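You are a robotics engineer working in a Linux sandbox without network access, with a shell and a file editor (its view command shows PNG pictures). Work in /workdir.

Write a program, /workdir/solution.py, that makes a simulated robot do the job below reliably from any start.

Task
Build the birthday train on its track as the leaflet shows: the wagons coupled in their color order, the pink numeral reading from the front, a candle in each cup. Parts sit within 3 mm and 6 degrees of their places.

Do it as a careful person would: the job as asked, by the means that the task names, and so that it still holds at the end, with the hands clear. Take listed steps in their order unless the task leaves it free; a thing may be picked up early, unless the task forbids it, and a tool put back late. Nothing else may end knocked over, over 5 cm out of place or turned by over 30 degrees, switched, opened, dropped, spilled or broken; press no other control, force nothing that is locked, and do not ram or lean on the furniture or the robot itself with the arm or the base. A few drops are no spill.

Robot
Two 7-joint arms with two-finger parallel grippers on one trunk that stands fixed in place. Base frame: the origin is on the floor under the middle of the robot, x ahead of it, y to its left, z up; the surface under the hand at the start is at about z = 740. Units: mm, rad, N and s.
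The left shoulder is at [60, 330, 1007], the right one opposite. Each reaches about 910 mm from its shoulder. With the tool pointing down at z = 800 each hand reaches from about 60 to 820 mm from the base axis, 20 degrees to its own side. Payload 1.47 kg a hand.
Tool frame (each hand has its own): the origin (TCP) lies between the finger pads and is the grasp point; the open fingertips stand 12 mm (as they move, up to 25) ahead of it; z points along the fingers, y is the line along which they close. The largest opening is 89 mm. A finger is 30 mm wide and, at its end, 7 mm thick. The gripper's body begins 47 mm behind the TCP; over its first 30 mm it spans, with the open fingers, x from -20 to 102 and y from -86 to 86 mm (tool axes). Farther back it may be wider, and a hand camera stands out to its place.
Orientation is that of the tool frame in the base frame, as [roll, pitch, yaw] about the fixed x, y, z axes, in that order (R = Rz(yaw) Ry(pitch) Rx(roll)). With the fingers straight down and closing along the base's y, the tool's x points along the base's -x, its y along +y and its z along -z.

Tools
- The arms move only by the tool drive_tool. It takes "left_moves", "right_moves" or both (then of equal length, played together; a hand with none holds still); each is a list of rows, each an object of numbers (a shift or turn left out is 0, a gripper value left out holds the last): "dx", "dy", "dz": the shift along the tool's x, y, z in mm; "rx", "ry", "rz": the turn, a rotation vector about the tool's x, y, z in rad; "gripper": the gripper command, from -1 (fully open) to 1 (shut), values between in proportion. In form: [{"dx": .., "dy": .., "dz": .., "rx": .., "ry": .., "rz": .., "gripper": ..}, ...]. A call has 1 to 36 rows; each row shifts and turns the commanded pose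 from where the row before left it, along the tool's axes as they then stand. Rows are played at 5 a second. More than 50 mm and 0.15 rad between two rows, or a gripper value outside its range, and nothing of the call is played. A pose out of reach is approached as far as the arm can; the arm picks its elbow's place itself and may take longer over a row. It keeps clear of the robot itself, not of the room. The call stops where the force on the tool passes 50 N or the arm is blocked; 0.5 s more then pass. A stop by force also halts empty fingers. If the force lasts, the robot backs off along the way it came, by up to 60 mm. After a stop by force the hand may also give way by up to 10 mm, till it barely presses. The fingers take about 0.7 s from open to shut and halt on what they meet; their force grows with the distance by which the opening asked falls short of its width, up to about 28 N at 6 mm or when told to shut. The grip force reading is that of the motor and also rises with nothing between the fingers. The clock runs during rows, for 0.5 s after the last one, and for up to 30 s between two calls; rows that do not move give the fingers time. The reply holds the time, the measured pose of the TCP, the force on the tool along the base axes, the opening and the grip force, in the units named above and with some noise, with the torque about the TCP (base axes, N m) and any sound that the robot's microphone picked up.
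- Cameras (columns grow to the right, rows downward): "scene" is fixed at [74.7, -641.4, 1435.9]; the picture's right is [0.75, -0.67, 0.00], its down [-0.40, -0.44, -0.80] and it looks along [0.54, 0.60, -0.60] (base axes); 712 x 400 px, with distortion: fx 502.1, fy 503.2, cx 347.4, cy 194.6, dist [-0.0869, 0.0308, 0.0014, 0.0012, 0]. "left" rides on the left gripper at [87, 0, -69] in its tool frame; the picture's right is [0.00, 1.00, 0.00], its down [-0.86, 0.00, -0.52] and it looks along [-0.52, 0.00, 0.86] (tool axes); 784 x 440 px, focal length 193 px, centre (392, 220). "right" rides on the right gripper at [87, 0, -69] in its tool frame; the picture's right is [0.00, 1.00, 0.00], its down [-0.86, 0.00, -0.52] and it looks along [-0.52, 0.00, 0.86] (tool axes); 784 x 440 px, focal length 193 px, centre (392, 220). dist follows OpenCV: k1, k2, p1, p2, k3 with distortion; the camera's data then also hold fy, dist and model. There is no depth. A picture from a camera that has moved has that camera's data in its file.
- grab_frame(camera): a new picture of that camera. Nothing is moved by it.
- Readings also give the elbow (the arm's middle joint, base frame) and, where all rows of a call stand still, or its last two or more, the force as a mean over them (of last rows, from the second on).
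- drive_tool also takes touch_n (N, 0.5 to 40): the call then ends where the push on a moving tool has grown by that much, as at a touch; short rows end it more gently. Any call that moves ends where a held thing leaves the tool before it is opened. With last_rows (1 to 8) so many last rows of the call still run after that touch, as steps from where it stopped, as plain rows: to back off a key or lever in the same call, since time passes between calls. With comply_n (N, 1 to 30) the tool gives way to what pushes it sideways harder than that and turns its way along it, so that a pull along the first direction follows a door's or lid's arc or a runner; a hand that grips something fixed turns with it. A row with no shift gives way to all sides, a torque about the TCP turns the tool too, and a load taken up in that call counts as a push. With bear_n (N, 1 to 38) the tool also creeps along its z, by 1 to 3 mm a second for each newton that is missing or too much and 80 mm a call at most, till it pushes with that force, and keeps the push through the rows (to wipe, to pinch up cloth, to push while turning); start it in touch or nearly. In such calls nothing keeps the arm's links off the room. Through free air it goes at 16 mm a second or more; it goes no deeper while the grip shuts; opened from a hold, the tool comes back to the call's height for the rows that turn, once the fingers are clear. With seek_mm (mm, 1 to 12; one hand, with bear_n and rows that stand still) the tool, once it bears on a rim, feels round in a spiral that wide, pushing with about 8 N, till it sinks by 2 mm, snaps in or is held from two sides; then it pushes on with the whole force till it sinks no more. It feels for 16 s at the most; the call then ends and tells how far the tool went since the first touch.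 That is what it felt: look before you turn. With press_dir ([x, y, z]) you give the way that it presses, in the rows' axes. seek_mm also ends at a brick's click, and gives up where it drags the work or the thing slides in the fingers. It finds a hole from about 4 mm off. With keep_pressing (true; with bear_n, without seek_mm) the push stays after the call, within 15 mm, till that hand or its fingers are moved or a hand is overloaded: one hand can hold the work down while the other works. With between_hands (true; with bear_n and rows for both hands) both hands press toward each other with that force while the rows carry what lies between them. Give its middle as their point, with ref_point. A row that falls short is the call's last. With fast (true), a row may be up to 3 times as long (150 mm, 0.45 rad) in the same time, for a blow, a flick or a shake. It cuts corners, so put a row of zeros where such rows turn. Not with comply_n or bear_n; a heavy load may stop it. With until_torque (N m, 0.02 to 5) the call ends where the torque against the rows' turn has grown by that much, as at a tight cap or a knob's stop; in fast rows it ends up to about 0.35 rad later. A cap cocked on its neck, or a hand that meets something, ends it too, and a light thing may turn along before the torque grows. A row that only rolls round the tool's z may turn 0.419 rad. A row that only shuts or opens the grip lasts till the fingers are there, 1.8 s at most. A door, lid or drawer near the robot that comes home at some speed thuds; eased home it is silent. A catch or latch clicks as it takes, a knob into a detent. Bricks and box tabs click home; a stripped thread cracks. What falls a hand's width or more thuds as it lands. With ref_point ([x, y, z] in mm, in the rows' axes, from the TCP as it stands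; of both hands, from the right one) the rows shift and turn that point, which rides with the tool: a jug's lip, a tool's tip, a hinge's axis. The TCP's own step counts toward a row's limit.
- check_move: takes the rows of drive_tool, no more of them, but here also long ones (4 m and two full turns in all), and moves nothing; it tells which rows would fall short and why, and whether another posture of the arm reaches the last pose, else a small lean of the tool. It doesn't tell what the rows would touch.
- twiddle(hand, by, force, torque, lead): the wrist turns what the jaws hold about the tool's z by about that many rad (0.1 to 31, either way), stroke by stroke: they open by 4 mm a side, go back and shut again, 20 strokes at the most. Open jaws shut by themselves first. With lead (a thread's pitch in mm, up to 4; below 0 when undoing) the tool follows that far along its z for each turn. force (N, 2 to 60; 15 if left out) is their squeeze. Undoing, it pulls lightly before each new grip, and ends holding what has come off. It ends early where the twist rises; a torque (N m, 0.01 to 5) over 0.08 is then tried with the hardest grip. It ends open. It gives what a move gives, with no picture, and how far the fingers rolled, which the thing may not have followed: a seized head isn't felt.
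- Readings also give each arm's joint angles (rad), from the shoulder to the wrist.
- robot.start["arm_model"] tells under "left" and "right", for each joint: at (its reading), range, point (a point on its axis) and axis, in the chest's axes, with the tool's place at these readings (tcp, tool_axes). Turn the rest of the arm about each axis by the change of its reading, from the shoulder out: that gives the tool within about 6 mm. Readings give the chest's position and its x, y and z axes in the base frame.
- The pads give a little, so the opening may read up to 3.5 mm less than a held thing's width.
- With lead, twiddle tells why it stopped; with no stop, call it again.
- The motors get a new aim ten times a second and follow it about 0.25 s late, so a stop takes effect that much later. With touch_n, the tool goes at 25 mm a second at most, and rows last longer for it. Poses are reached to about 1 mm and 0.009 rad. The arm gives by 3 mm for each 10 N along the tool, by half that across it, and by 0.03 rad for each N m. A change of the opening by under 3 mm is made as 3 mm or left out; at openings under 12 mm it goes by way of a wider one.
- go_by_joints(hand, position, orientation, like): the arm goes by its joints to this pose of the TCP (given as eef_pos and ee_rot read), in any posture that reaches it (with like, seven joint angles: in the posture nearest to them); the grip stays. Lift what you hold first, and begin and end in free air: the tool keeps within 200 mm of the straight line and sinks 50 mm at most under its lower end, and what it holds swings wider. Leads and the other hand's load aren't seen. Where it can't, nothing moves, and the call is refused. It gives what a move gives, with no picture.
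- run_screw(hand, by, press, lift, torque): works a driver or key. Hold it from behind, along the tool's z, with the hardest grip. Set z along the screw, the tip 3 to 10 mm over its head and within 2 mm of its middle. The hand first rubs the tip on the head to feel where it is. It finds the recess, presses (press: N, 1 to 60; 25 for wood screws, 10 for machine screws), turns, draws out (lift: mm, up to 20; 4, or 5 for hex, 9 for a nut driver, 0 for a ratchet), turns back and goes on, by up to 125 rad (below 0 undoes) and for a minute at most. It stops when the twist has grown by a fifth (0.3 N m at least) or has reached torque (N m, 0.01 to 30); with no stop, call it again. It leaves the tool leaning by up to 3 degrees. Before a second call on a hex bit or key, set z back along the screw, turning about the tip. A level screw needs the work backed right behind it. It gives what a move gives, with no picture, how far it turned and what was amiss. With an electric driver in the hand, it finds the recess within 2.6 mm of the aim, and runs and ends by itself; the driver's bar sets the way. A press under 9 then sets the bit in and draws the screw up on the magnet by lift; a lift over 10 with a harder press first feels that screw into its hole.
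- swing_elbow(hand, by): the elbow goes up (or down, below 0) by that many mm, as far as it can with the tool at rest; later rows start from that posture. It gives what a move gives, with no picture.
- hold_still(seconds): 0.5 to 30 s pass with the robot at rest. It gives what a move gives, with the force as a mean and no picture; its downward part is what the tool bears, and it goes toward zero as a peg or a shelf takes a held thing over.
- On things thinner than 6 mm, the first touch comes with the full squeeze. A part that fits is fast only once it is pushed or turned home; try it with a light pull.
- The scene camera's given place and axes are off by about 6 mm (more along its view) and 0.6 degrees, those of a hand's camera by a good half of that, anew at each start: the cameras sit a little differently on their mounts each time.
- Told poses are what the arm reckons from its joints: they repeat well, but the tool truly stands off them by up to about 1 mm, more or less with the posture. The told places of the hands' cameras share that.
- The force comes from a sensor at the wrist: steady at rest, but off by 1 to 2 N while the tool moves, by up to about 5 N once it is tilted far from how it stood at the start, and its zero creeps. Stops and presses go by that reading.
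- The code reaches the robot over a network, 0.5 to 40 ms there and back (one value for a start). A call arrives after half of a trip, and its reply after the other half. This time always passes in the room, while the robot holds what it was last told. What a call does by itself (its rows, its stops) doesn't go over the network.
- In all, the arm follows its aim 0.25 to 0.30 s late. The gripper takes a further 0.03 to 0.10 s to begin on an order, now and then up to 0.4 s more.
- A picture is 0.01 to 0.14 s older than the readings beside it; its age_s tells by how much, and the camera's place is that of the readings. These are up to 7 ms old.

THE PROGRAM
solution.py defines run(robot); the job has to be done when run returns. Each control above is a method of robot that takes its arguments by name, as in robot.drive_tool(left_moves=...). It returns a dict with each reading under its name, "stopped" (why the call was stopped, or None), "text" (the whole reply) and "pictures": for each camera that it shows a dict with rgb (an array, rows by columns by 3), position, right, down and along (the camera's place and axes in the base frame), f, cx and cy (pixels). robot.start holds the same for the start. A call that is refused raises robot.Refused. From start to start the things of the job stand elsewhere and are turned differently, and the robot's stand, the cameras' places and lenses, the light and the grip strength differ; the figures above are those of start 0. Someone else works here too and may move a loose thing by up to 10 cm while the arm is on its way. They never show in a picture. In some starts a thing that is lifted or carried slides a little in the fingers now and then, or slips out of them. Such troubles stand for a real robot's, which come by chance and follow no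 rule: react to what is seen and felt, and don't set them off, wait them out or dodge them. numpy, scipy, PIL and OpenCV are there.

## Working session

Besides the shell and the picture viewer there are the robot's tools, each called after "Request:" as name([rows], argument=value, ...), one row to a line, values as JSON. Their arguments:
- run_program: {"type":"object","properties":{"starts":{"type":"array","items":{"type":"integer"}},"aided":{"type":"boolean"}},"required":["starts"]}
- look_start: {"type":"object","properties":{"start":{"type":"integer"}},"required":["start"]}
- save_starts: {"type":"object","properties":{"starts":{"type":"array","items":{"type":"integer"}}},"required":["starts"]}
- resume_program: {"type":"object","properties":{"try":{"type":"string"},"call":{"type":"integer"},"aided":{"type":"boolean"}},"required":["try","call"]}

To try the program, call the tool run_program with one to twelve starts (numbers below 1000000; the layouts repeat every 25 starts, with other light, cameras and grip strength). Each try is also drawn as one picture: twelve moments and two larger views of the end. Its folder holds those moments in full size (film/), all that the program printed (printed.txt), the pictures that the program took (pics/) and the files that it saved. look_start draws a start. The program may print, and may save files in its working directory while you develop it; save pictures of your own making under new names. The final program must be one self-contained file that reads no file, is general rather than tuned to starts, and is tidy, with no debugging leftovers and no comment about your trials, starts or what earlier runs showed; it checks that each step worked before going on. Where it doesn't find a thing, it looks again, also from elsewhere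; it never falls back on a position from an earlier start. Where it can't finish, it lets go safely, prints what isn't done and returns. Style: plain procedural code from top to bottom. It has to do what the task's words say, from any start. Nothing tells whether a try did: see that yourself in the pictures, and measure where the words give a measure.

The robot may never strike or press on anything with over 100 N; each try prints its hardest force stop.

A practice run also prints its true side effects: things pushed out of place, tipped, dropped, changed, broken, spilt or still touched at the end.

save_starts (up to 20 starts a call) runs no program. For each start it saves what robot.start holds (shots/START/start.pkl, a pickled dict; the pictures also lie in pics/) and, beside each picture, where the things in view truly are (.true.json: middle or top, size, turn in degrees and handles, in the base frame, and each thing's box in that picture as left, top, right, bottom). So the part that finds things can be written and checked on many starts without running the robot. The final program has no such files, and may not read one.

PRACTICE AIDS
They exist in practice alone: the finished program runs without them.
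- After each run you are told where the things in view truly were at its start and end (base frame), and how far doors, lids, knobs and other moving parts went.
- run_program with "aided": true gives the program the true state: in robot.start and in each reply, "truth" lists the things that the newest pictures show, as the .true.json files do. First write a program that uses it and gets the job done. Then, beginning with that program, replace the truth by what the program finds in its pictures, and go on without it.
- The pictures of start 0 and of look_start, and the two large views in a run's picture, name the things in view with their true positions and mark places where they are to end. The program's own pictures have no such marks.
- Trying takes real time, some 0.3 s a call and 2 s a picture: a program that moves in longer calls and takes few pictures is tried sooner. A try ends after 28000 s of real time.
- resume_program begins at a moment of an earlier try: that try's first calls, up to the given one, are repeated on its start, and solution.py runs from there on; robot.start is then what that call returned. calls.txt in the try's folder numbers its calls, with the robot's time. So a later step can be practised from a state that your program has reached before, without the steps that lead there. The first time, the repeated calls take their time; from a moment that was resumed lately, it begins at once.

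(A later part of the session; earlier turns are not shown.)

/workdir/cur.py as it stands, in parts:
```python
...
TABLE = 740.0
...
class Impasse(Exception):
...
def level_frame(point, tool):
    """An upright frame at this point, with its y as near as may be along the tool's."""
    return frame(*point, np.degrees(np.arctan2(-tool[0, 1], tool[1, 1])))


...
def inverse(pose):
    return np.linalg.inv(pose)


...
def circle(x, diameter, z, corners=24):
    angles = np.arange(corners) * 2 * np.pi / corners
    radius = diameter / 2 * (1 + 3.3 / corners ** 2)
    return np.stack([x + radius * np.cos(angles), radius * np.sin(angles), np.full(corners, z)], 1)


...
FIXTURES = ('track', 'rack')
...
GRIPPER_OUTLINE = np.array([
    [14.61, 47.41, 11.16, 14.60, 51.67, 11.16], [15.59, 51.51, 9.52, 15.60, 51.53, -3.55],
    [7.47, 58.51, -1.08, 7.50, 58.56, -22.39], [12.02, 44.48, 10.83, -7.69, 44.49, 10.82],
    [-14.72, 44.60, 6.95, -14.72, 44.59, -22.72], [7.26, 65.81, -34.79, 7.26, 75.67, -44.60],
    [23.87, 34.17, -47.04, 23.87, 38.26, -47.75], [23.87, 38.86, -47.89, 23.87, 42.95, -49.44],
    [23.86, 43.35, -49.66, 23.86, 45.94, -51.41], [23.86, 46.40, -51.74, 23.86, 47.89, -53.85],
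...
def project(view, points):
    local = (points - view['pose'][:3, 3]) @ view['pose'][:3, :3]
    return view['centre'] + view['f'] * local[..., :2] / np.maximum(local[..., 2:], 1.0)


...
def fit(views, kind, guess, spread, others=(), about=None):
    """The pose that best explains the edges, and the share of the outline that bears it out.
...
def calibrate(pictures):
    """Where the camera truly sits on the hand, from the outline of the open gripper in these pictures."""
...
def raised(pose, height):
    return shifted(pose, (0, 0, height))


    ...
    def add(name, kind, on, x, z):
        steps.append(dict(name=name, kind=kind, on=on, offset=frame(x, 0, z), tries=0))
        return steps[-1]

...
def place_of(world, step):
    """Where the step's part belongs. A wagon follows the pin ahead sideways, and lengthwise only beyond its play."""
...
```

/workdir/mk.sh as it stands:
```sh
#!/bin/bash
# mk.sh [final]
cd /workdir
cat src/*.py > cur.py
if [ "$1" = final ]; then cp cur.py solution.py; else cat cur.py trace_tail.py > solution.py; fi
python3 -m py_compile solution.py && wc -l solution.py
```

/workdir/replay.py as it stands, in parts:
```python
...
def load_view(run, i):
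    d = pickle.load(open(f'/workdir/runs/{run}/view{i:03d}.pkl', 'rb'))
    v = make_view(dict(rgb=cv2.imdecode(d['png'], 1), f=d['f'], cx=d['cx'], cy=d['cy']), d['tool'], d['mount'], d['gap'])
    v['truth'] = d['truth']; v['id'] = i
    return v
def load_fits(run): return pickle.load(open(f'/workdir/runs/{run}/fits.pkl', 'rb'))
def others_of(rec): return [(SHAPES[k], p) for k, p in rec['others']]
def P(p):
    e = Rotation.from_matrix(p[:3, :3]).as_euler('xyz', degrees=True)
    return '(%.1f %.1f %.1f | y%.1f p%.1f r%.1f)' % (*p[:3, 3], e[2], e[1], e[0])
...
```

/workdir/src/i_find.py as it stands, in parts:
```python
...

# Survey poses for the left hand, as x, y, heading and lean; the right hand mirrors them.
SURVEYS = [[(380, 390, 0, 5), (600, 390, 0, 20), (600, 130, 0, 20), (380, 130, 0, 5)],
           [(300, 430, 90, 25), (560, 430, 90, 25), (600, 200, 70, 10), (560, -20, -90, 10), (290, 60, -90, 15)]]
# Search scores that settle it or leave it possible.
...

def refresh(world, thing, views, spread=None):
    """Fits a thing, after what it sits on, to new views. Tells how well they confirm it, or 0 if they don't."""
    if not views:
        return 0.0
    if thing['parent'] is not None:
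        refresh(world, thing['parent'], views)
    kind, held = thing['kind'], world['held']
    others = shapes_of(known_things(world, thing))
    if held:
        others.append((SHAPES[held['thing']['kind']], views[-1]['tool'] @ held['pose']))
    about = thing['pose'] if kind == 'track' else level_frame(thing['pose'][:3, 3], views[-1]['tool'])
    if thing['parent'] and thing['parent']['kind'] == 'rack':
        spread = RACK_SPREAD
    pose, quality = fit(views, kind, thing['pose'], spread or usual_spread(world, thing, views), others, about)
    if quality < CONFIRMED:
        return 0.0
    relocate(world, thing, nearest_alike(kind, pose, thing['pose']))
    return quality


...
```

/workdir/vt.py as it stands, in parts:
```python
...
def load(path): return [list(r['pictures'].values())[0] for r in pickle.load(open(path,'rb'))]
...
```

```bash
cd /workdir && f=runs/021_start52/trace.txt; n=$(grep -n "========== cup 4" $f | head -1 | cut -d: -f1); m=$(grep -n "========== candle 1" $f | head -1 | cut -d: -f1); sed -n "$n,${m}p" $f | grep -vE "make_view|grab_frame|height_left|lower |check:| 1 rows| 2 rows| 9 rows" | cut -c1-160 | head -110
```

```text
  384.1 work_on ========== cup 4
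  384.1   plan_transfer cup right final=True w22.0 take(597.1 -309.4 776.1 | y-15.6 p-0.0 r180.0) give(479.8 -66.6 810.0 | y-92.2 p0.0 r180.0) [0.4s]
  384.1 pick_up 
  388.4    #235 right 16 rows  -> [ 597.8 -309.4  821.7] gap 31.7 F [-0.1 -0.2 -0.3] 
  389.8     fit167 cup v[58] q0.79 (599.1 -308.8 740.3 | y-17.0 p-0.0 r0.0) moved(2.0 0.7 0.1) 0.4deg TRUE err(-0.9 0.2 0.3) yaw -75.0
  393.2     fit168 cup v[59] q0.89 (599.2 -308.8 740.5 | y-17.1 p0.0 r0.0) moved(0.1 -0.1 0.1) 0.1deg TRUE err(-0.8 0.2 0.5) yaw -75.0
  393.2     fit169 cup v[58, 59] q0.84 (599.3 -308.9 740.6 | y-17.3 p0.0 r0.0) moved(0.1 -0.0 0.1) 0.1deg TRUE err(-0.7 0.1 0.6) yaw -75.0
  394.5 feel_in 
  397.7    #242 right 18 rows  -> [ 497.5 -103.4  830.3] gap 0.0 F [-0.3 -0.2 -0.4] stopped in row 13 (right hand): the held thing left the tool; the commanded 
  399.2    #243 hold_still {'seconds': 1}
  399.2 !!!!! SETBACK it slipped out of the fingers
  399.2 recover 
  400.8    #244 right 5 rows  -> [ 497.2 -103.6  875.2] gap 0.0 F [-0.3 -0.2 -0.6] 
  400.8 work_on ========== cup 4
  400.8 find_again 
  400.8 look_around 
  404.3    #246 right 8 rows  -> [ 497.4 -103.4  900.1] gap 89.0 F [ 0.3 -0.1 -0.2] 
  409.6    #248 right 23 rows  -> [ 497.3 -103.4  899.5] gap 89.0 F [-0.7 -0.7  0.3] 
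  414.9    #250 right 23 rows  -> [ 497.7 -103.1  899.7] gap 89.0 F [-0.4  0.1 -0.5] 
  414.9     fit170 track v[60, 61, 62] q0.66 (490.7 272.4 740.4 | y-91.9 p0.1 r-0.0) moved(-0.4 0.0 0.8) 0.2deg TRUE err(-0.8 -0.6 -27.8) yaw -92.0
  414.9     fit171 track v[60, 61, 62] q0.68 (490.6 272.4 740.5 | y-91.8 p0.1 r-0.0) moved(-0.1 0.0 0.1) 0.1deg TRUE err(-0.5 -0.6 -27.7) yaw -92.0
  414.9     fit172 blue v[60, 61, 62] q0.66 (484.7 55.6 754.3 | y-92.1 p0.3 r-0.4) moved(-0.1 -2.8 0.6) 0.4deg TRUE err(-0.1 -1.3 2.2) yaw -92.0
  414.9     fit173 track v[60, 61, 62] q0.66 (490.6 272.4 740.5 | y-92.0 p0.1 r-0.0) moved(-0.1 0.0 -0.1) 0.2deg TRUE err(-1.1 -0.5 -27.7) yaw -92.0
  414.9     fit174 orange v[60, 61, 62] q0.70 (480.7 -45.8 754.4 | y-92.2 p0.3 r-0.1) moved(-0.3 -1.4 1.1) 0.1deg TRUE err(-0.2 0.2 2.3) yaw -92.0
  414.9     fit175 track v[60, 61, 62] q0.67 (490.7 272.4 740.5 | y-91.8 p0.0 r-0.0) moved(0.1 -0.0 0.0) 0.2deg TRUE err(-0.5 -0.6 -27.6) yaw -92.0
  414.9     fit176 blue v[60, 61, 62] q0.64 (484.8 55.4 754.8 | y-92.2 p0.3 r-0.4) moved(0.0 -0.2 0.4) 0.1deg TRUE err(-0.1 -1.6 2.7) yaw -92.0
  414.9     fit177 cup v[60, 61, 62] q0.71 (484.7 33.4 777.4 | y-78.3 p1.3 r-0.0) moved(0.2 -0.3 0.2) 0.0deg TRUE err(0.8 -1.8 3.4) yaw 36.0
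  414.9     fit178 track v[60, 61, 62] q0.68 (490.6 272.4 740.4 | y-91.9 p0.0 r-0.0) moved(-0.1 0.0 -0.1) 0.2deg TRUE err(-1.0 -0.6 -27.7) yaw -92.0
  414.9     fit179 orange v[60, 61, 62] q0.71 (480.9 -45.8 755.1 | y-92.3 p0.2 r-0.1) moved(0.0 0.0 0.7) 0.1deg TRUE err(-0.1 0.2 3.1) yaw -92.0
  414.9     fit180 cup v[60, 61, 62] q0.91 (482.2 -23.9 777.8 | y-76.3 p1.0 r-0.2) moved(0.3 -0.6 0.3) 0.0deg TRUE err(0.3 -1.1 3.8) yaw -9.0
  414.9     fit181 track v[60, 61, 62] q0.72 (490.6 272.3 740.4 | y-92.0 p0.0 r-0.0) moved(0.1 -0.0 -0.0) 0.1deg TRUE err(-1.1 -0.6 -27.7) yaw -92.0
  414.9     fit182 blue v[60, 61, 62] q0.65 (484.8 55.3 755.1 | y-92.4 p0.2 r-0.4) moved(0.8 -0.1 0.3) 0.1deg TRUE err(-0.1 -1.6 3.0) yaw -92.0
  414.9     fit183 cup v[60, 61, 62] q0.58 (486.5 75.8 777.4 | y-92.4 p0.8 r-0.2) moved(0.1 -1.3 -0.1) 0.0deg TRUE err(0.5 -2.3 3.4) yaw 67.0
  414.9     fit184 rack v[60, 61, 62] q0.57 (681.5 -153.5 740.1 | y91.4 p-0.0 r-0.0) moved(1.2 -0.2 0.2) 0.1deg
  414.9     fit185 candle v[60, 61, 62] q0.80 (682.5 -178.0 746.1 | y91.4 p0.0 r-0.0) moved(0.4 0.5 -0.0) 0.0deg TRUE err(-1.5 -0.0 0.6) yaw -89.0
  414.9     fit186 rack v[60, 61, 62] q0.59 (681.5 -153.5 740.2 | y91.3 p-0.0 r-0.0) moved(0.0 0.0 0.0) 0.1deg
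  414.9     fit187 candle v[60, 61, 62] q0.88 (681.3 -128.2 746.2 | y91.3 p-0.0 r-0.0) moved(0.3 0.3 0.0) 0.0deg TRUE err(-1.7 -0.2 0.7) yaw -89.0
  414.9     fit188 rack v[60, 61, 62] q0.57 (681.5 -153.5 740.2 | y91.3 p-0.0 r-0.0) moved(-0.0 -0.0 0.1) 0.0deg
  414.9     fit189 candle v[60, 61, 62] q0.74 (679.8 -78.5 746.2 | y91.3 p-0.0 r-0.0) moved(0.0 0.1 -0.0) 0.0deg TRUE err(-2.2 -0.5 0.7) yaw -89.0
  414.9     fit190 cup v[60, 61, 62] q0.31 (480.7 -67.8 776.6 | y-92.4 p0.6 r-1.0) moved(0.9 0.1 -0.5) 1.2deg TRUE err(-1.2 -45.0 2.6) yaw -9.0
  414.9     search191 cup v[60, 61, 62] [0.2s]
  414.9         0.80 (510.3 -143.2 753.9 | y-174.2 p83.3 r3.8) TRUE err(0.4 1.5 5.0) yaw -90.0
  414.9     search192 cup v[60, 61, 62] [1.1s]
  414.9         0.78 (510.5 -143.0 755.0 | y81.6 p-64.2 r-77.8) TRUE err(0.6 1.6 5.9) yaw -90.0
  414.9     fit193 track v[60, 61, 62] q0.69 (490.7 272.3 740.5 | y-91.8 p0.0 r-0.0) moved(0.0 -0.0 0.0) 0.2deg TRUE err(-0.6 -0.6 -27.6) yaw -92.0
  414.9     fit194 orange v[60, 61, 62] q0.74 (481.0 -45.8 755.6 | y-92.3 p0.2 r-0.1) moved(-0.6 0.0 0.3) 0.1deg TRUE err(0.0 0.3 3.5) yaw -92.0
  414.9     fit195 track v[60, 61, 62] q0.67 (490.6 272.3 740.5 | y-91.8 p-0.0 r-0.0) moved(-0.1 0.0 -0.0) 0.1deg TRUE err(-0.5 -0.6 -27.5) yaw -92.0
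  414.9     fit196 orange v[60, 61, 62] q0.74 (481.0 -45.8 755.8 | y-92.3 p0.2 r-0.1) moved(-0.3 -0.0 0.1) 0.1deg TRUE err(0.0 0.3 3.7) yaw -92.0
  414.9     fit197 cup v[60, 61, 62] q0.89 (482.2 -24.1 778.4 | y-76.3 p0.9 r-0.2) moved(-0.1 -0.2 -0.0) 0.0deg TRUE err(0.3 -1.3 4.4) yaw -9.0
  414.9 work_on ========== cup 4
  414.9   plan_transfer cup right final=False w22.0 take(493.8 -149.3 776.6 | y-0.6 p-3.0 r-165.1) give(499.2 -260.0 773.2 | y-0.0 p-2.0 r180.0) [6.6s]
  414.9 pick_up 
  430.1    #253 right 26 rows  -> [ 493.1 -149.2  821.1] gap 89.0 F [-0.6 -0.3  0.2] 
  431.3     fit198 cup v[63] q0.71 (511.5 -144.8 752.8 | y-62.8 p-72.4 r65.1) moved(1.2 -1.7 -1.1) 1.5deg TRUE err(1.6 -0.4 4.1) yaw -90.0
  434.7     fit199 cup v[64] q0.81 (512.7 -145.0 752.4 | y-63.8 p-72.5 r65.9) moved(1.2 -0.2 -0.4) 0.4deg TRUE err(2.8 -0.6 3.6) yaw -90.0
  434.7     fit200 cup v[63, 64] q0.72 (511.2 -144.6 752.0 | y-74.3 p-73.4 r76.8) moved(-1.5 0.5 -0.4) 3.3deg TRUE err(1.2 -0.1 2.7) yaw -90.0
  437.0 set_down 
  439.4    #261 right 13 rows  -> [ 498.9 -245.2  790.3] gap 0.0 F [-0.4 -0.3 -0.2] stopped in row 10 (right hand): the held thing left the tool; the commanded 
  440.9    #262 hold_still {'seconds': 1}
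  440.9 !!!!! SETBACK it slipped out of the fingers
  440.9 recover 
  442.5    #263 right 5 rows  -> [ 499.  -245.1  835.6] gap 0.0 F [-0.4 -0.1 -0.4] 
  442.5 work_on ========== cup 4
  442.5 find_again 
  442.5 look_around 
  449.2    #265 right 24 rows  -> [ 498.4 -245.8  899.4] gap 89.0 F [-0.6  0.2 -0.4] 
  454.4    #267 right 23 rows  -> [ 499.  -245.4  899.7] gap 89.0 F [-0.4 -0.7  0.3] 
  459.7    #269 right 23 rows  -> [ 498.6 -245.7  900.2] gap 89.0 F [ 0.1  0.3 -0.5] 
  459.7     fit201 track v[65, 66, 67] q0.68 (489.7 272.4 740.7 | y-92.0 p-0.0 r-0.0) moved(-0.9 0.0 0.2) 0.2deg TRUE err(-1.9 -0.5 -27.3) yaw -92.0
  459.7     fit202 orange v[65, 66, 67] q0.80 (480.8 -49.4 756.0 | y-92.0 p0.2 r-0.1) moved(1.8 -3.6 0.0) 0.5deg TRUE err(-0.2 -3.3 3.9) yaw -92.0
  459.7     fit203 rack v[65, 66, 67] q0.82 (684.6 -154.6 740.3 | y91.5 p-0.0 r-0.0) moved(3.1 -1.1 0.1) 0.2deg
  459.7     fit204 candle v[65, 66, 67] q0.88 (684.1 -229.1 746.3 | y91.5 p0.0 r-0.0) moved(-2.5 0.4 -0.0) 0.0deg TRUE err(-0.9 -1.1 0.8) yaw -89.0
  459.7     fit205 rack v[65, 66, 67] q0.81 (684.7 -154.6 740.2 | y91.6 p-0.0 r-0.0) moved(0.1 -0.0 -0.1) 0.0deg
  459.7     fit206 candle v[65, 66, 67] q0.73 (683.7 -178.8 746.2 | y91.6 p-0.0 r-0.0) moved(-2.1 0.3 -0.0) 0.0deg TRUE err(-0.3 -0.8 0.7) yaw -89.0
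  459.7     search207 cup v[65, 66, 67] [0.2s]
  459.7         0.80 (502.2 -225.1 753.8 | y-149.6 p81.3 r-3.0) TRUE err(-0.0 -0.5 5.3) yaw 122.0
  459.7     search208 cup v[65, 66, 67] [1.1s]
  459.7         0.82 (502.4 -224.9 755.1 | y172.8 p80.2 r-40.9) TRUE err(0.2 -0.5 6.4) yaw 122.0
  459.7 work_on ========== cup 4
  459.7   plan_transfer cup left final=True w22.0 take(472.2 -245.4 770.6 | y34.1 p-27.6 r180.0) give(487.8 -64.3 816.1 | y43.0 p55.0 r180.0) [0.4s]
  465.6    #271 right 17 rows  -> [ 339.8 -460.6  999.4] gap 89.0 F [-0.1  0.  -0.3] 
  467.3    #272 joints right [-0.17 -0.59 -0.22  2.47 -0.13  1.26  0.12] 
  467.3 pick_up 
  473.9    #274 left 30 rows  -> [ 472.6 -244.2  815.3] gap 31.7 F [ 0.2 -0.1  1.2] 
  474.9     fit209 cup v[68] q0.88 (502.4 -224.5 754.8 | y34.1 p-81.9 r0.7) moved(0.0 0.4 -0.4) 0.9deg TRUE err(0.3 -0.1 6.2) yaw 122.0
  478.3     fit210 cup v[69] q0.58 (503.0 -223.9 754.7 | y35.2 p-81.7 r-0.8) moved(0.6 0.6 -0.1) 0.4deg TRUE err(0.9 0.5 6.2) yaw 122.0
  478.3     fit211 cup v[68, 69] q0.62 (502.5 -224.4 754.1 | y34.6 p-82.8 r0.2) moved(-0.6 -0.5 -0.7) 1.1deg TRUE err(0.3 -0.1 5.3) yaw 122.0
  479.6 feel_in 
  483.9    #281 left 19 rows  -> [488.2 -63.  839.7] gap 20.5 F [-1.4 -0.4 -1.4] 
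  483.9     fit212 track v[70] q0.67 (491.2 272.3 740.4 | y-92.1 p-0.0 r-0.0) moved(1.4 -0.0 -0.3) 0.1deg TRUE err(-0.7 -0.6 -27.6) yaw -92.0
  483.9     fit213 orange v[70] q0.38 (479.9 -46.2 755.4 | y-91.9 p0.2 r-0.1) moved(-1.8 3.3 -0.3) 0.2deg TRUE err(-1.0 -0.0 3.3) yaw -92.0
  483.9 !!!!! SETBACK its place is not as expected
  483.9 recover 
  483.9 put_away 
  486.4    #283 left 34 rows {'touch_n': 3} -> [488.8 -63.4 821.1] gap 20.5 F [-1.6 -0.8 -1. ] stopped in row 9 (left hand): the force on the tool changed by as
  486.4 let_go 
  488.9    #285 left 5 rows  -> [488.2 -62.8 866. ] gap 31.7 F [-1.6 -0.7 -1.2] 
  490.5    #286 left 5 rows  -> [489.  -62.3 911.7] gap 31.7 F [-1.6 -0.7 -1.4] 
  490.5 look_around 
  496.0    #288 left 19 rows  -> [489.5 222.4 900.2] gap 89.0 F [0.2 0.1 0. ] 
  501.3    #290 left 23 rows  -> [490.3 222.7 900.1] gap 89.0 F [-0.3 -0.2  0.3] 
  506.6    #292 left 23 rows  -> [490.  222.6 900. ] gap 89.0 F [-0.4  0.1 -0.6] 
  506.6     fit214 track v[71, 72, 73] q0.82 (492.0 271.1 740.5 | y-92.2 p-0.0 r-0.0) moved(0.8 -1.2 0.2) 0.1deg TRUE err(-0.3 -1.8 -27.4) yaw -92.0
  506.6     fit215 track v[71, 72, 73] q0.82 (491.9 271.1 740.7 | y-92.2 p-0.0 r-0.0) moved(-0.0 -0.0 0.1) 0.0deg TRUE err(-0.4 -1.8 -27.3) yaw -92.0
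  506.6     fit216 boiler v[71, 72, 73] q0.87 (492.7 290.0 774.2 | y-92.3 p-0.6 r-0.4) moved(-0.0 -0.7 -0.1) 0.7deg TRUE err(-0.0 -0.2 -0.3) yaw -93.0
  506.6   sits_right True [0.5 0.7] [0.2s]
  506.6     fit217 track v[71, 72, 73] q0.83 (491.9 271.1 740.7 | y-92.2 p-0.0 r-0.0) moved(0.0 -0.0 0.1) 0.0deg TRUE err(-0.4 -1.8 -27.2) yaw -92.0
  506.6     fit218 cab v[71, 72, 73] q0.89 (491.4 239.5 781.8 | y-91.6 p0.2 r0.5) moved(0.7 0.4 -1.0) 0.7deg TRUE err(0.2 -0.5 -0.2) yaw 88.0
  506.6   sits_right True [1.1 0.7] [0.2s]
  506.6     fit219 track v[71, 72, 73] q0.83 (491.9 271.1 740.7 | y-92.2 p-0.0 r-0.0) moved(-0.0 -0.0 0.0) 0.0deg TRUE err(-0.4 -1.8 -27.2) yaw -92.0
```

```bash
cd /workdir && f=runs/021_start52/trace.txt; n=$(grep -n "fit219 " $f | head -1 | cut -d: -f1); m=$(grep -n "========== candle 1" $f | head -1 | cut -d: -f1); sed -n "$n,${m}p" $f | grep -vE "make_view|grab_frame|lower |check:| 1 rows| 2 rows| 9 rows|track v|rack v|candle v" | cut -c1-150 | tail -52; grep -E "calibrate" $f; grep -E "fit[0-9]+ (blue|orange)" $f | awk '{print $2,$3,$4,$5,$8}' | head -30 | tr '\n' ';'
```

```text
  540.3    #306 right 23 rows  -> [489.2 -63.8 900. ] gap 89.0 F [-0.7 -0.8  0. ] 
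  545.6    #308 right 23 rows  -> [488.9 -63.5 900.4] gap 89.0 F [-0.6  0.1 -0.7] 
  545.6     fit243 purple v[77, 78, 79] q0.64 (487.9 155.6 751.9 | y-92.3 p0.2 r0.1) moved(0.0 -1.9 0.1) 0.1deg TRUE err(-1.1 -1.3 -0.1) yaw -92.0
  545.6     fit245 blue v[77, 78, 79] q0.64 (484.6 54.8 753.3 | y-92.4 p-0.6 r-0.3) moved(0.8 -1.2 0.6) 0.3deg TRUE err(-0.3 -1.9 1.3) yaw -92.0
  545.6     fit247 orange v[77, 78, 79] q0.67 (480.5 -46.9 753.8 | y-92.1 p-0.3 r-0.1) moved(0.6 -0.9 1.0) 0.1deg TRUE err(-0.4 -0.7 1.7) yaw -92.0
  545.6     fit249 purple v[77, 78, 79] q0.63 (487.9 155.4 752.2 | y-92.3 p0.2 r0.1) moved(0.1 -0.2 0.2) 0.0deg TRUE err(-1.0 -1.5 0.1) yaw -92.0
  545.6     fit250 numeral v[77, 78, 79] q0.81 (489.2 153.5 774.9 | y-92.0 p0.3 r-0.1) moved(0.9 -1.9 0.3) 0.5deg TRUE err(0.3 -3.7 0.9) yaw -92.0
  545.6     fit252 blue v[77, 78, 79] q0.69 (484.6 54.5 754.0 | y-92.2 p-0.7 r-0.2) moved(0.1 -0.3 0.6) 0.3deg TRUE err(-0.2 -2.1 1.9) yaw -92.0
  545.6     fit253 cup v[77, 78, 79] q0.68 (484.6 33.0 777.1 | y-78.2 p0.3 r-0.1) moved(0.2 -0.0 0.4) 0.0deg TRUE err(0.7 -2.1 3.1) yaw 36.0
  545.6     fit255 orange v[77, 78, 79] q0.73 (480.9 -47.1 754.8 | y-92.1 p-0.3 r-0.1) moved(0.4 -0.2 0.9) 0.0deg TRUE err(-0.0 -0.9 2.7) yaw -92.0
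  545.6     fit256 cup v[77, 78, 79] q0.85 (482.0 -24.5 777.4 | y-76.1 p-0.2 r-0.2) moved(0.1 0.3 0.4) 0.0deg TRUE err(0.1 -1.5 3.4) yaw -9.0
  545.6     fit258 blue v[77, 78, 79] q0.70 (484.7 54.3 754.4 | y-91.9 p-0.7 r-0.2) moved(0.0 -0.2 0.4) 0.2deg TRUE err(-0.2 -2.4 2.3) yaw -92.0
  545.6     fit259 cup v[77, 78, 79] q0.59 (486.2 75.7 776.9 | y-91.8 p0.5 r-0.4) moved(0.4 -0.5 0.2) 0.1deg TRUE err(0.3 -2.4 2.9) yaw 67.0
  545.6     fit264 cup v[77, 78, 79] q0.49 (476.7 -70.5 776.6 | y-92.0 p1.3 r1.3) moved(-3.5 -1.5 -0.4) 1.9deg TRUE err(0.4 4.3 -5.5) yaw 111.0
  545.6     search265 cup v[77, 78, 79] [0.2s]
  545.6     search266 cup v[77, 78, 79] [2.2s]
  545.6         0.83 (476.2 -74.4 786.1 | y-39.6 p1.4 r0.0) TRUE err(0.4 0.4 4.1) yaw 111.0
  545.6     fit268 blue v[77, 78, 79] q0.71 (484.7 54.1 754.7 | y-92.0 p-0.7 r-0.2) moved(0.1 -0.2 0.2) 0.0deg TRUE err(-0.2 -2.6 2.6) yaw -92.0
  545.6     fit270 orange v[77, 78, 79] q0.78 (480.9 -47.2 755.4 | y-92.1 p-0.3 r-0.1) moved(0.1 -0.0 0.5) 0.0deg TRUE err(-0.0 -0.9 3.3) yaw -92.0
  545.6     fit272 blue v[77, 78, 79] q0.73 (484.7 53.8 754.9 | y-92.0 p-0.8 r-0.2) moved(0.0 -0.3 0.2) 0.1deg TRUE err(-0.1 -2.9 2.8) yaw -92.0
  545.6     fit273 cup v[77, 78, 79] q0.70 (484.7 32.6 778.0 | y-78.0 p0.2 r-0.1) moved(-0.1 0.4 0.1) 0.0deg TRUE err(0.7 -2.4 4.0) yaw 36.0
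  545.6     fit275 orange v[77, 78, 79] q0.79 (481.0 -47.2 755.7 | y-92.1 p-0.3 r-0.0) moved(0.1 -0.1 0.3) 0.0deg TRUE err(0.0 -1.0 3.6) yaw -92.0
  545.6     fit276 cup v[77, 78, 79] q0.89 (482.1 -24.6 778.4 | y-76.1 p-0.2 r-0.2) moved(0.0 0.0 0.1) 0.0deg TRUE err(0.2 -1.5 4.4) yaw -9.0
  545.6 work_on ========== cup 4
  545.6   plan_transfer cup right final=True w22.0 take(476.8 -75.0 822.0 | y-39.6 p1.4 r-180.0) give(480.2 -69.1 813.7 | y-92.1 p0.0 r-180.0) [0.4s]
  545.6 pick_up 
  558.2    #311 right 33 rows  -> [477.4 -75.4 866.9] gap 89.0 F [-0.3  0.  -0.6] 
  559.4     fit277 cup v[80] q0.80 (476.6 -75.0 785.6 | y-40.3 p1.4 r0.0) moved(0.4 -0.6 -0.5) 0.7deg TRUE err(0.8 -0.2 3.6) yaw 111.0
  562.8     fit278 cup v[81] q0.63 (477.3 -75.8 785.2 | y-40.5 p1.4 r0.0) moved(0.8 -0.8 -0.3) 0.3deg TRUE err(1.5 -1.0 3.2) yaw 111.0
  562.8     fit279 cup v[80, 81] q0.87 (476.0 -74.6 783.5 | y-40.7 p1.4 r0.0) moved(-1.3 1.2 -1.7) 0.2deg TRUE err(0.2 0.3 1.5) yaw 111.0
  564.1 feel_in 
  567.5    #318 right 14 rows  -> [480.8 -70.1 838.5] gap 21.1 F [-0.2 -0.4 -0.7] 
  567.5     fit281 orange v[82] q0.70 (480.8 -46.7 755.4 | y-92.3 p-0.3 r-0.0) moved(-1.5 0.6 -0.4) 0.3deg TRUE err(-0.1 -0.5 3.3) yaw -92.0
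  567.5     fit282 cup v[82] q0.97 (480.8 -69.5 801.2 | y-91.9 p-0.5 r-0.0) moved(-0.1 -0.1 -0.1) 0.3deg TRUE err(-0.2 -0.4 1.2) yaw 59.0
  567.5     fit283 cup v[82] q0.98 (480.7 -69.5 801.0 | y-91.9 p-1.1 r-0.2) moved(-0.2 -0.2 3.8) 0.9deg TRUE err(-0.3 -0.3 1.0) yaw 59.0
  567.5     fit284 cup v[82] q0.98 (480.7 -69.5 801.0 | y-91.9 p-1.2 r-0.2) moved(-0.2 -0.2 -0.2) 1.0deg TRUE err(-0.3 -0.3 1.0) yaw 59.0
  568.6     fit286 orange v[83] q0.80 (480.9 -46.3 754.3 | y-92.2 p-0.3 r-0.0) moved(0.3 0.4 -0.3) 0.1deg TRUE err(-0.0 -0.1 2.2) yaw -92.0
  568.6     fit287 cup v[83] q0.97 (479.9 -68.3 791.1 | y-92.4 p-0.2 r0.1) moved(-0.0 -0.1 -0.0) 0.2deg TRUE err(-0.1 -0.3 1.1) yaw 59.0
  568.6     fit288 cup v[83] q0.95 (479.9 -68.5 791.1 | y-92.4 p-0.7 r-0.1) moved(-0.1 -0.2 4.0) 0.7deg TRUE err(-0.1 -0.3 1.1) yaw 59.0
  568.6     fit289 cup v[83] q0.97 (479.9 -68.5 791.1 | y-92.4 p-0.7 r0.0) moved(-0.0 -0.2 -0.0) 0.7deg TRUE err(-0.1 -0.3 1.1) yaw 59.0
  572.2    #323 right 10 rows {'touch_n': 3} -> [480.1 -68.9 812.9] gap 20.5 F [-0.2  0.1  0. ] stopped in row 10 (right hand): the force on the tool 
  572.2   height_left -0.9 [0.0s]
  572.2   height_left -0.9 [0.0s]
  573.4    #324 hold_still {'seconds': 0.6}
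  577.9    #325 right 20 rows {'touch_n': 36} -> [480.8 -67.2 807.7] gap 20.5 F [-6.7 -3.2 21.4] 
  579.1    #326 hold_still {'seconds': 0.6}
  579.1 let_go 
  582.4    #328 right 5 rows  -> [479.6 -69.2 841.3] gap 31.7 F [-0.4 -0.1 -0.3] 
  582.4     fit291 orange v[84] q0.95 (481.1 -45.5 753.6 | y-92.4 p-0.3 r-0.0) moved(0.2 0.7 -0.3) 0.3deg TRUE err(0.2 0.7 1.5) yaw -92.0
  582.4     fit292 cup v[84] q0.72 (480.7 -67.0 775.6 | y-92.5 p0.4 r-0.4) moved(0.4 0.4 -0.1) 0.6deg TRUE err(-0.3 -0.1 1.6) yaw 65.0
  582.4   sits_right True [0.6 0.6] [0.1s]
  582.4 work_on ========== candle 1
   21.0   calibrate q0.82 (84.9 3.8 -62.6 | y90.0 p-0.5 r-31.5) [0.5s]
   40.1   calibrate q1.00 (87.4 1.5 -71.7 | y89.9 p-0.3 r-31.5) [0.5s]
fit69 blue v[28] q0.95 739.6;fit70 blue v[28] q0.95 739.7;fit71 blue v[28] q0.86 739.6;fit72 blue v[29] q0.95 739.6;fit73 blue v[28, 29] 444.9;fit76 blue v[30] q0.96 777.9;fit77 blue v[30] q0.97 777.8;fit78 blue v[30] q0.97 777.8;fit81 blue v[31] q0.95 768.2;fit82 blue v[31] q0.95 768.1;fit83 blue v[31] q0.95 768.1;fit85 blue v[32] q0.95 751.7;fit86 orange v[33] q0.96 739.6;fit87 orange v[33] q0.96 739.6;fit88 orange v[33] q0.87 739.6;fit89 orange v[34] q0.94 739.7;fit90 orange v[33, 34] 247.1;fit92 blue v[35] q0.89 751.7;fit93 orange v[35] q0.96 777.5;fit94 orange v[35] q0.97 777.4;fit95 orange v[35] q0.98 777.3;fit97 blue v[36] q0.87 751.7;fit98 orange v[36] q0.96 767.3;fit99 orange v[36] q0.97 767.2;fit100 orange v[36] q0.97 767.2;fit102 orange v[37] q0.95 751.5;fit123 blue v[45] q0.88 751.7;fit128 blue v[46] q0.85 751.6;fit133 blue v[47] q0.91 751.6;fit139 blue v[50] q0.79 751.8;
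```

```bash
cd /workdir && grep -h "calibrate" runs/01[789]_start*/trace.txt | awk '{print $3,$4,$5,$6}' | sort | head -12 | tr '\n' ';'; echo; cat > t_cal.py <<'E'
from replay import *
def pics(run,ids):
    out=[]
    for i in ids:
        d=pickle.load(open(f'/workdir/runs/{run}/view{i:03d}.pkl','rb')); out.append(dict(rgb=cv2.imdecode(d['png'],1),f=d['f'],cx=d['cx'],cy=d['cy']))
    return out
if __name__=='__main__':
    p=pics('021_start52',range(4)); M,q=calibrate(p); print(P(M),q,p[0]['f'],p[0]['cx'],p[0]['cy'])
    rgb=np.mean([x['rgb'] for x in p],0)
    v=dict(pose=M,f=p[0]['f'],centre=np.array([p[0]['cx'],p[0]['cy']])-0.5)
    im=cv2.resize(np.clip(rgb[190:,232:552,::-1]*1.5,0,255).astype(np.uint8),None,fx=4,fy=4,interpolation=cv2.INTER_CUBIC)
    S=np.vstack([GRIPPER_OUTLINE, GRIPPER_OUTLINE * [1, -1, 1, 1, -1, 1]])
    for s in S:
        for t in np.linspace(0,1,6):
            q=(project(v,s[:3]*(1-t)+s[3:]*t)-[232,190]+0.5)*4-0.5; cv2.circle(im,tuple(np.rint(q).astype(int)),1,(0,255,0),-1)
    cv2.imwrite('view/a.png',im)
E
OMP_NUM_THREADS=1 python3 t_cal.py
```

```text
q0.85 (83.4 -0.2 -62.5;q0.86 (85.2 0.7 -64.5;q0.89 (81.7 -2.6 -63.7;q0.89 (82.2 0.7 -63.1;q0.91 (85.0 -2.4 -64.6;q0.92 (86.8 -0.2 -64.9;q0.92 (88.4 -1.1 -65.7;q0.93 (81.9 -0.0 -65.4;q0.93 (81.9 -0.0 -65.4;q0.93 (84.1 0.2 -65.0;q0.93 (86.8 -0.2 -64.9;q0.95 (82.6 4.3 -65.5;
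(84.9 3.8 -62.6 | y90.0 p-0.5 r-31.5) 0.8177083333333334 192.9 392.0 220.0
```

View /workdir/view/a.png

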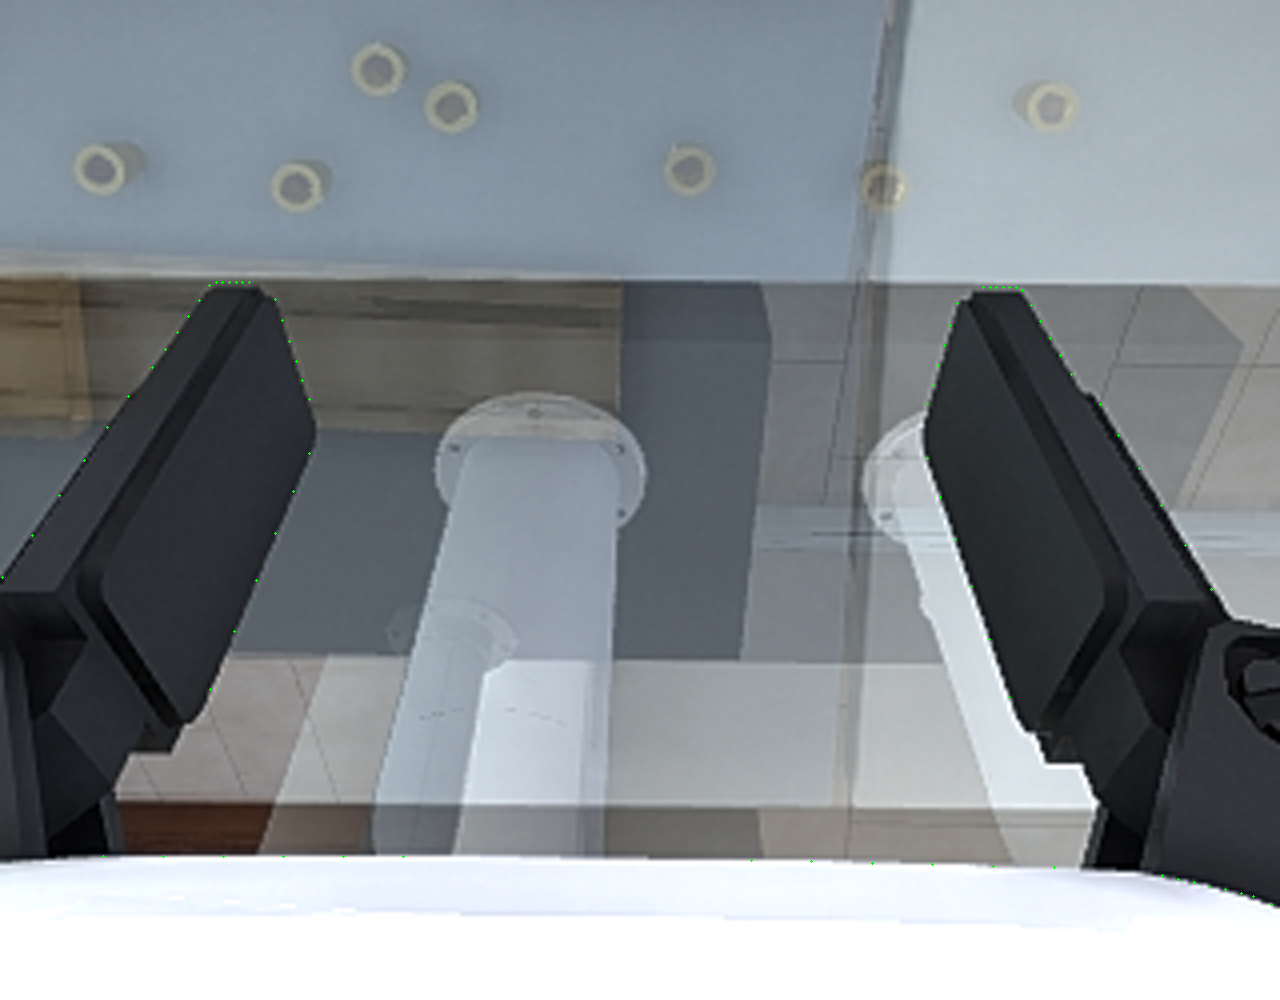

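```bash
cd /workdir && cat > t_cal2.py <<'E'
from replay import *
import re
def last_looks(run):
    F=load_fits(run); out={}
    for f in F:
        if 'guess' in f and len(f['views'])==3 and f['kind'] in ('cab','orange','blue','purple','numeral') and f['result'][1]>0.5: out[tuple(f['views']),f['kind']]=f
    return list(out.values())
if __name__=='__main__':
  for run in sorted(glob.glob('runs/018_start*')+glob.glob('runs/019_start*')+glob.glob('runs/021_start*')):
    run=run.split('/')[1]; res={}; cache={}
    cal=re.findall(r'calibrate (q\S+) \(\S+ \S+ (\S+)',open(f'runs/{run}/trace.txt').read())
    for f in last_looks(run)[-5:]:
        V=[cache.setdefault(i,None) or load_view(run,i) for i in f['views']]; cache.update(zip(f['views'],V))
        p=f['result'][0]
        for _ in range(2): p,q=fit(V,f['kind'],p,(2,2,4,0.05,0.05,1),others_of(f))
        nom={'cab':782,'numeral':774}.get(f['kind'],752)
        mz=(inverse(V[0]['tool'])@V[0]['pose'])[2,3]
        res.setdefault(round(mz,1),[]).append(round(p[2,3]-nom,1))
    print(run,cal,{float(k):[float(x) for x in v] for k,v in res.items()})
E
OMP_NUM_THREADS=1 python3 t_cal2.py
```

```text
018_start11 [('q0.99', '-69.0'), ('q0.99', '-68.2')] {-68.2: [-1.9, -0.7, -0.2], -69.0: [1.6, 1.0]}
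018_start15 [('q0.99', '-69.1'), ('q1.00', '-68.2')] {-68.2: [-0.5, 0.0, 0.6], -69.1: [-1.6, -1.8]}
018_start16 [('q0.92', '-65.7'), ('q1.00', '-75.7')] {-75.7: [-0.2, -0.3, -0.0], -65.7: [-0.4, -0.4]}
018_start18 [('q1.00', '-67.9'), ('q1.00', '-71.5')] {-71.5: [0.1, 0.9, 1.0], -67.9: [-0.8, -0.8]}
018_start20 [('q0.89', '-63.1'), ('q0.99', '-69.3')] {-69.3: [-0.5, 0.0, 0.2], -63.1: [0.2, 0.2]}
018_start21 [('q0.99', '-69.1'), ('q0.99', '-74.6')] {-74.6: [-0.1, 0.4, 0.7], -69.1: [-0.9, -1.1]}
018_start22 [('q0.99', '-68.8'), ('q0.98', '-73.2')] {-73.2: [-2.0, -1.9, -1.0], -68.8: [0.6, 0.2]}
018_start3 [('q1.00', '-70.6'), ('q0.99', '-74.0')] {-74.0: [-0.3, -0.1, 0.3], -70.6: [2.1, 1.6]}
018_start4 [('q1.00', '-69.7'), ('q0.99', '-68.8')] {-68.8: [1.3, 2.0, 2.2, 2.2, 2.0]}
018_start6 [('q1.00', '-68.1'), ('q0.98', '-71.9')] {-71.9: [0.6, 1.6, 1.6], -68.1: [0.7, 0.5]}
018_start7 [('q1.00', '-71.5'), ('q0.98', '-66.4')] {-66.4: [-0.6, -0.0, 0.4], -71.5: [-0.2, -0.8]}
018_start9 [('q1.00', '-70.3'), ('q0.98', '-67.2')] {-67.2: [-0.3, 0.3, 0.6], -70.3: [1.2, 0.7]}
019_start10 [('q1.00', '-71.2'), ('q0.96', '-66.9')] {-66.9: [-1.7, -1.9, -0.8], -71.2: [0.7, 0.5]}
019_start11 [('q0.99', '-69.0'), ('q0.99', '-68.2')] {-68.2: [-2.1, -1.0, -0.7], -69.0: [0.9, 0.8]}
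019_start19 [('q1.00', '-67.2'), ('q1.00', '-75.1')] {-75.1: [-1.6, -1.7, -1.1], -67.2: [1.7, 1.7]}
019_start22 [('q1.00', '-68.9'), ('q0.98', '-73.2')] {-73.2: [-1.9, -2.2, -1.2], -68.9: [-0.7, -1.5]}
019_start24 [('q0.93', '-64.9'), ('q0.93', '-65.4')] {-65.4: [-0.3, 0.8, 1.2], -64.9: [-0.7, -0.6]}
019_start25 [('q0.95', '-66.2'), ('q0.95', '-66.0')] {-66.0: [-0.5, 0.1, 0.4], -66.2: [1.2, 0.9]}
019_start27 [('q0.85', '-62.5'), ('q0.99', '-70.5')] {-70.5: [-1.9, -1.4, -0.7, -2.2, -2.0]}
019_start3 [('q1.00', '-70.6'), ('q0.99', '-74.0')] {-74.0: [-0.2, -0.2, 0.3], -70.6: [2.1, 1.4]}
019_start30 [('q1.00', '-69.5'), ('q0.98', '-66.3')] {-69.5: [-0.6, -0.8, -0.4, 1.2, 1.0]}
019_start33 [('q0.93', '-65.0'), ('q0.98', '-70.9')] {-70.9: [-1.3, -0.6, -0.1, -1.5, -1.3]}
019_start37 [('q1.00', '-74.1'), ('q0.86', '-64.5')] {-64.5: [-2.5, -2.1, -1.0], -74.1: [-0.6, -1.1]}
019_start39 [('q0.99', '-67.7'), ('q0.95', '-65.5')] {-65.5: [-0.8, -0.1, 0.2], -67.7: [0.3, 0.1]}
021_start52 [('q0.82', '-62.6'), ('q1.00', '-71.7')] {-71.7: [0.1, 0.7, 1.2, 1.1, 0.8]}
```

```bash
cd /workdir && cat > t_cal3.py <<'E'
from t_cal import *
run='021_start52'; F=load_fits(run); f=F[247]
V=[load_view(run,i) for i in f['views']]
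def zerr(M):
    W=[dict(v,pose=v['tool']@M) for v in V]; p=f['result'][0]
    for _ in range(3): p,q=fit(W,f['kind'],p,(2,2,4,0.05,0.05,1),others_of(f))
    return round(p[2,3]-752,1),round(q,2)
for ids in ([0,1,2,3],[0],[1],[2],[3],[1,2],[0,3],[0,1,2],[60,61,62],[77,78,79],[65,66,67]):
    M,q=calibrate(pics(run,ids)); e=Rotation.from_matrix(M[:3,:3]).as_euler('xyz',degrees=True)
    print(ids,M[:3,3].round(1),e.round(2),round(q,2),zerr(M))
E
OMP_NUM_THREADS=1 python3 t_cal3.py
```

```text
[0, 1, 2, 3] [ 84.9   3.8 -62.6] [-31.54  -0.5   89.98] 0.82 (np.float64(4.0), 0.77)
[0] [ 84.8   3.9 -62.8] [-31.34  -0.51  90.01] 0.79 (np.float64(2.7), 0.83)
[1] [ 84.5   3.6 -63. ] [-31.02  -0.5   89.89] 0.88 (np.float64(0.5), 0.87)
[2] [ 84.5   3.7 -63. ] [-31.03  -0.5   89.91] 0.85 (np.float64(0.5), 0.87)
[3] [ 85.    3.9 -62.3] [-31.85  -0.49  89.99] 0.77 (np.float64(5.7), 0.68)
[1, 2] [ 84.5   3.7 -63. ] [-31.02  -0.5   89.9 ] 0.86 (np.float64(0.5), 0.87)
[0, 3] [ 84.9   3.8 -62.6] [-31.53  -0.51  89.98] 0.74 (np.float64(3.9), 0.78)
[0, 1, 2] [ 84.5   3.7 -63.1] [-31.    -0.5   89.94] 0.85 (np.float64(0.4), 0.86)
[60, 61, 62] [ 84.7   3.7 -63. ] [-31.11  -0.5   89.93] 0.86 (np.float64(1.0), 0.87)
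[77, 78, 79] [ 84.8   3.8 -62.9] [-31.21  -0.5   89.97] 0.87 (np.float64(1.7), 0.87)
[65, 66, 67] [ 84.8   3.8 -62.9] [-31.21  -0.5   89.97] 0.87 (np.float64(1.7), 0.87)
```

```bash
cd /workdir && cat > t_cal4.py <<'E'
from t_cal import *
from t_cal2 import last_looks
import re
R={}
for run in sorted(glob.glob('runs/017_start*')+glob.glob('runs/019_start*')+glob.glob('runs/021_start*')):
    run=run.split('/')[1]
    try: looks=[f for f in last_looks(run) if f['kind'] in('cab','orange','purple')][-3:]
    except Exception as e: continue
    mounts={i:pickle.load(open(f'runs/{run}/view{i:03d}.pkl','rb'))['mount'] for i in (0,4)}
    done=set()
    for f in looks[::-1]:
        V=[load_view(run,i) for i in f['views']]; M0=inverse(V[0]['tool'])@V[0]['pose']
        first=min(mounts,key=lambda i:abs(mounts[i]-M0).sum())
        if first in done: continue
        done.add(first)
        P4=pics(run,range(first,first+4)); single=[calibrate([p]) for p in P4]
        opts=dict(all=calibrate(P4),far=calibrate(P4[1:3]),best=max(single,key=lambda s:s[1]),one=single[1],two=single[2],near=calibrate(P4[::3]))
        row={}
        for k,(M,q) in opts.items():
            W=[dict(v,pose=v['tool']@M) for v in V]; p=f['result'][0]
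            for _ in range(2): p,qq=fit(W,f['kind'],p,(2,2,4,0.05,0.05,1),others_of(f))
            R.setdefault(k,[]).append((p[2,3]-{'cab':782}.get(f['kind'],752),qq,q))
for k,v in R.items():
    v=np.array(v); print(k,len(v),'z mean %.2f sd %.2f max %.1f'%(v[:,0].mean(),v[:,0].std(),abs(v[:,0]).max()),'fitq %.3f'%v[:,1].mean(),'calq %.3f min %.2f'%(v[:,2].mean(),v[:,2].min()))
E
OMP_NUM_THREADS=1 timeout 560 python3 t_cal4.py
```

```text
all 41 z mean -0.28 sd 1.16 max 2.7 fitq 0.827 calq 0.975 min 0.86
far 41 z mean -0.22 sd 1.14 max 2.7 fitq 0.828 calq 0.977 min 0.88
best 41 z mean -0.17 sd 1.18 max 2.8 fitq 0.827 calq 0.976 min 0.88
one 41 z mean -0.05 sd 1.10 max 2.8 fitq 0.828 calq 0.969 min 0.88
two 41 z mean -0.13 sd 1.15 max 2.7 fitq 0.826 calq 0.972 min 0.86
near 41 z mean -0.23 sd 1.35 max 2.9 fitq 0.823 calq 0.924 min 0.80
```

```bash
cd /workdir && python3 - <<'E'
def sub(f,a,b,n=1):
    s=open(f).read(); assert s.count(a)==n,(f,a,s.count(a)); open(f,'w').write(s.replace(a,b))
sub('src/i_find.py',"""# Survey poses for the left hand, as x, y, heading and lean; the right hand mirrors them.
SURVEYS = [[(380, 390, 0, 5), (600, 390, 0, 20), (600, 130, 0, 20), (380, 130, 0, 5)],""",
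"""# Survey poses for the left hand, as x, y, heading and lean; the right hand mirrors them.
# The leans differ, so that no edge lies behind the fingers twice while the camera is calibrated.
SURVEYS = [[(380, 390, 0, 5), (600, 390, 0, 18), (600, 130, 0, 22), (380, 130, 0, 9)],""")
sub('src/i_find.py','''def refresh(world, thing, views, spread=None):''','''def at_known_height(world, thing):
    """A thing's pose, at the height that it must have if it is the track or the rack, or sits in its place."""
    pose = thing['pose']
    if thing['step']:
        return raised(pose, (place_of(world, thing['step']) - pose)[2, 3])
    return raised(pose, TABLE - pose[2, 3]) if thing['kind'] in FIXTURES else pose


def refresh(world, thing, views, spread=None):''')
sub('src/i_find.py','''    about = thing['pose'] if kind == 'track' else level_frame(thing['pose'][:3, 3], views[-1]['tool'])
''','''    guess = at_known_height(world, thing)
    about = guess if kind == 'track' else level_frame(guess[:3, 3], views[-1]['tool'])
''')
sub('src/i_find.py','''fit(views, kind, thing['pose'], spread or usual_spread''','''fit(views, kind, guess, spread or usual_spread''')
E
./mk.sh
```

```text
1801 solution.py
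```

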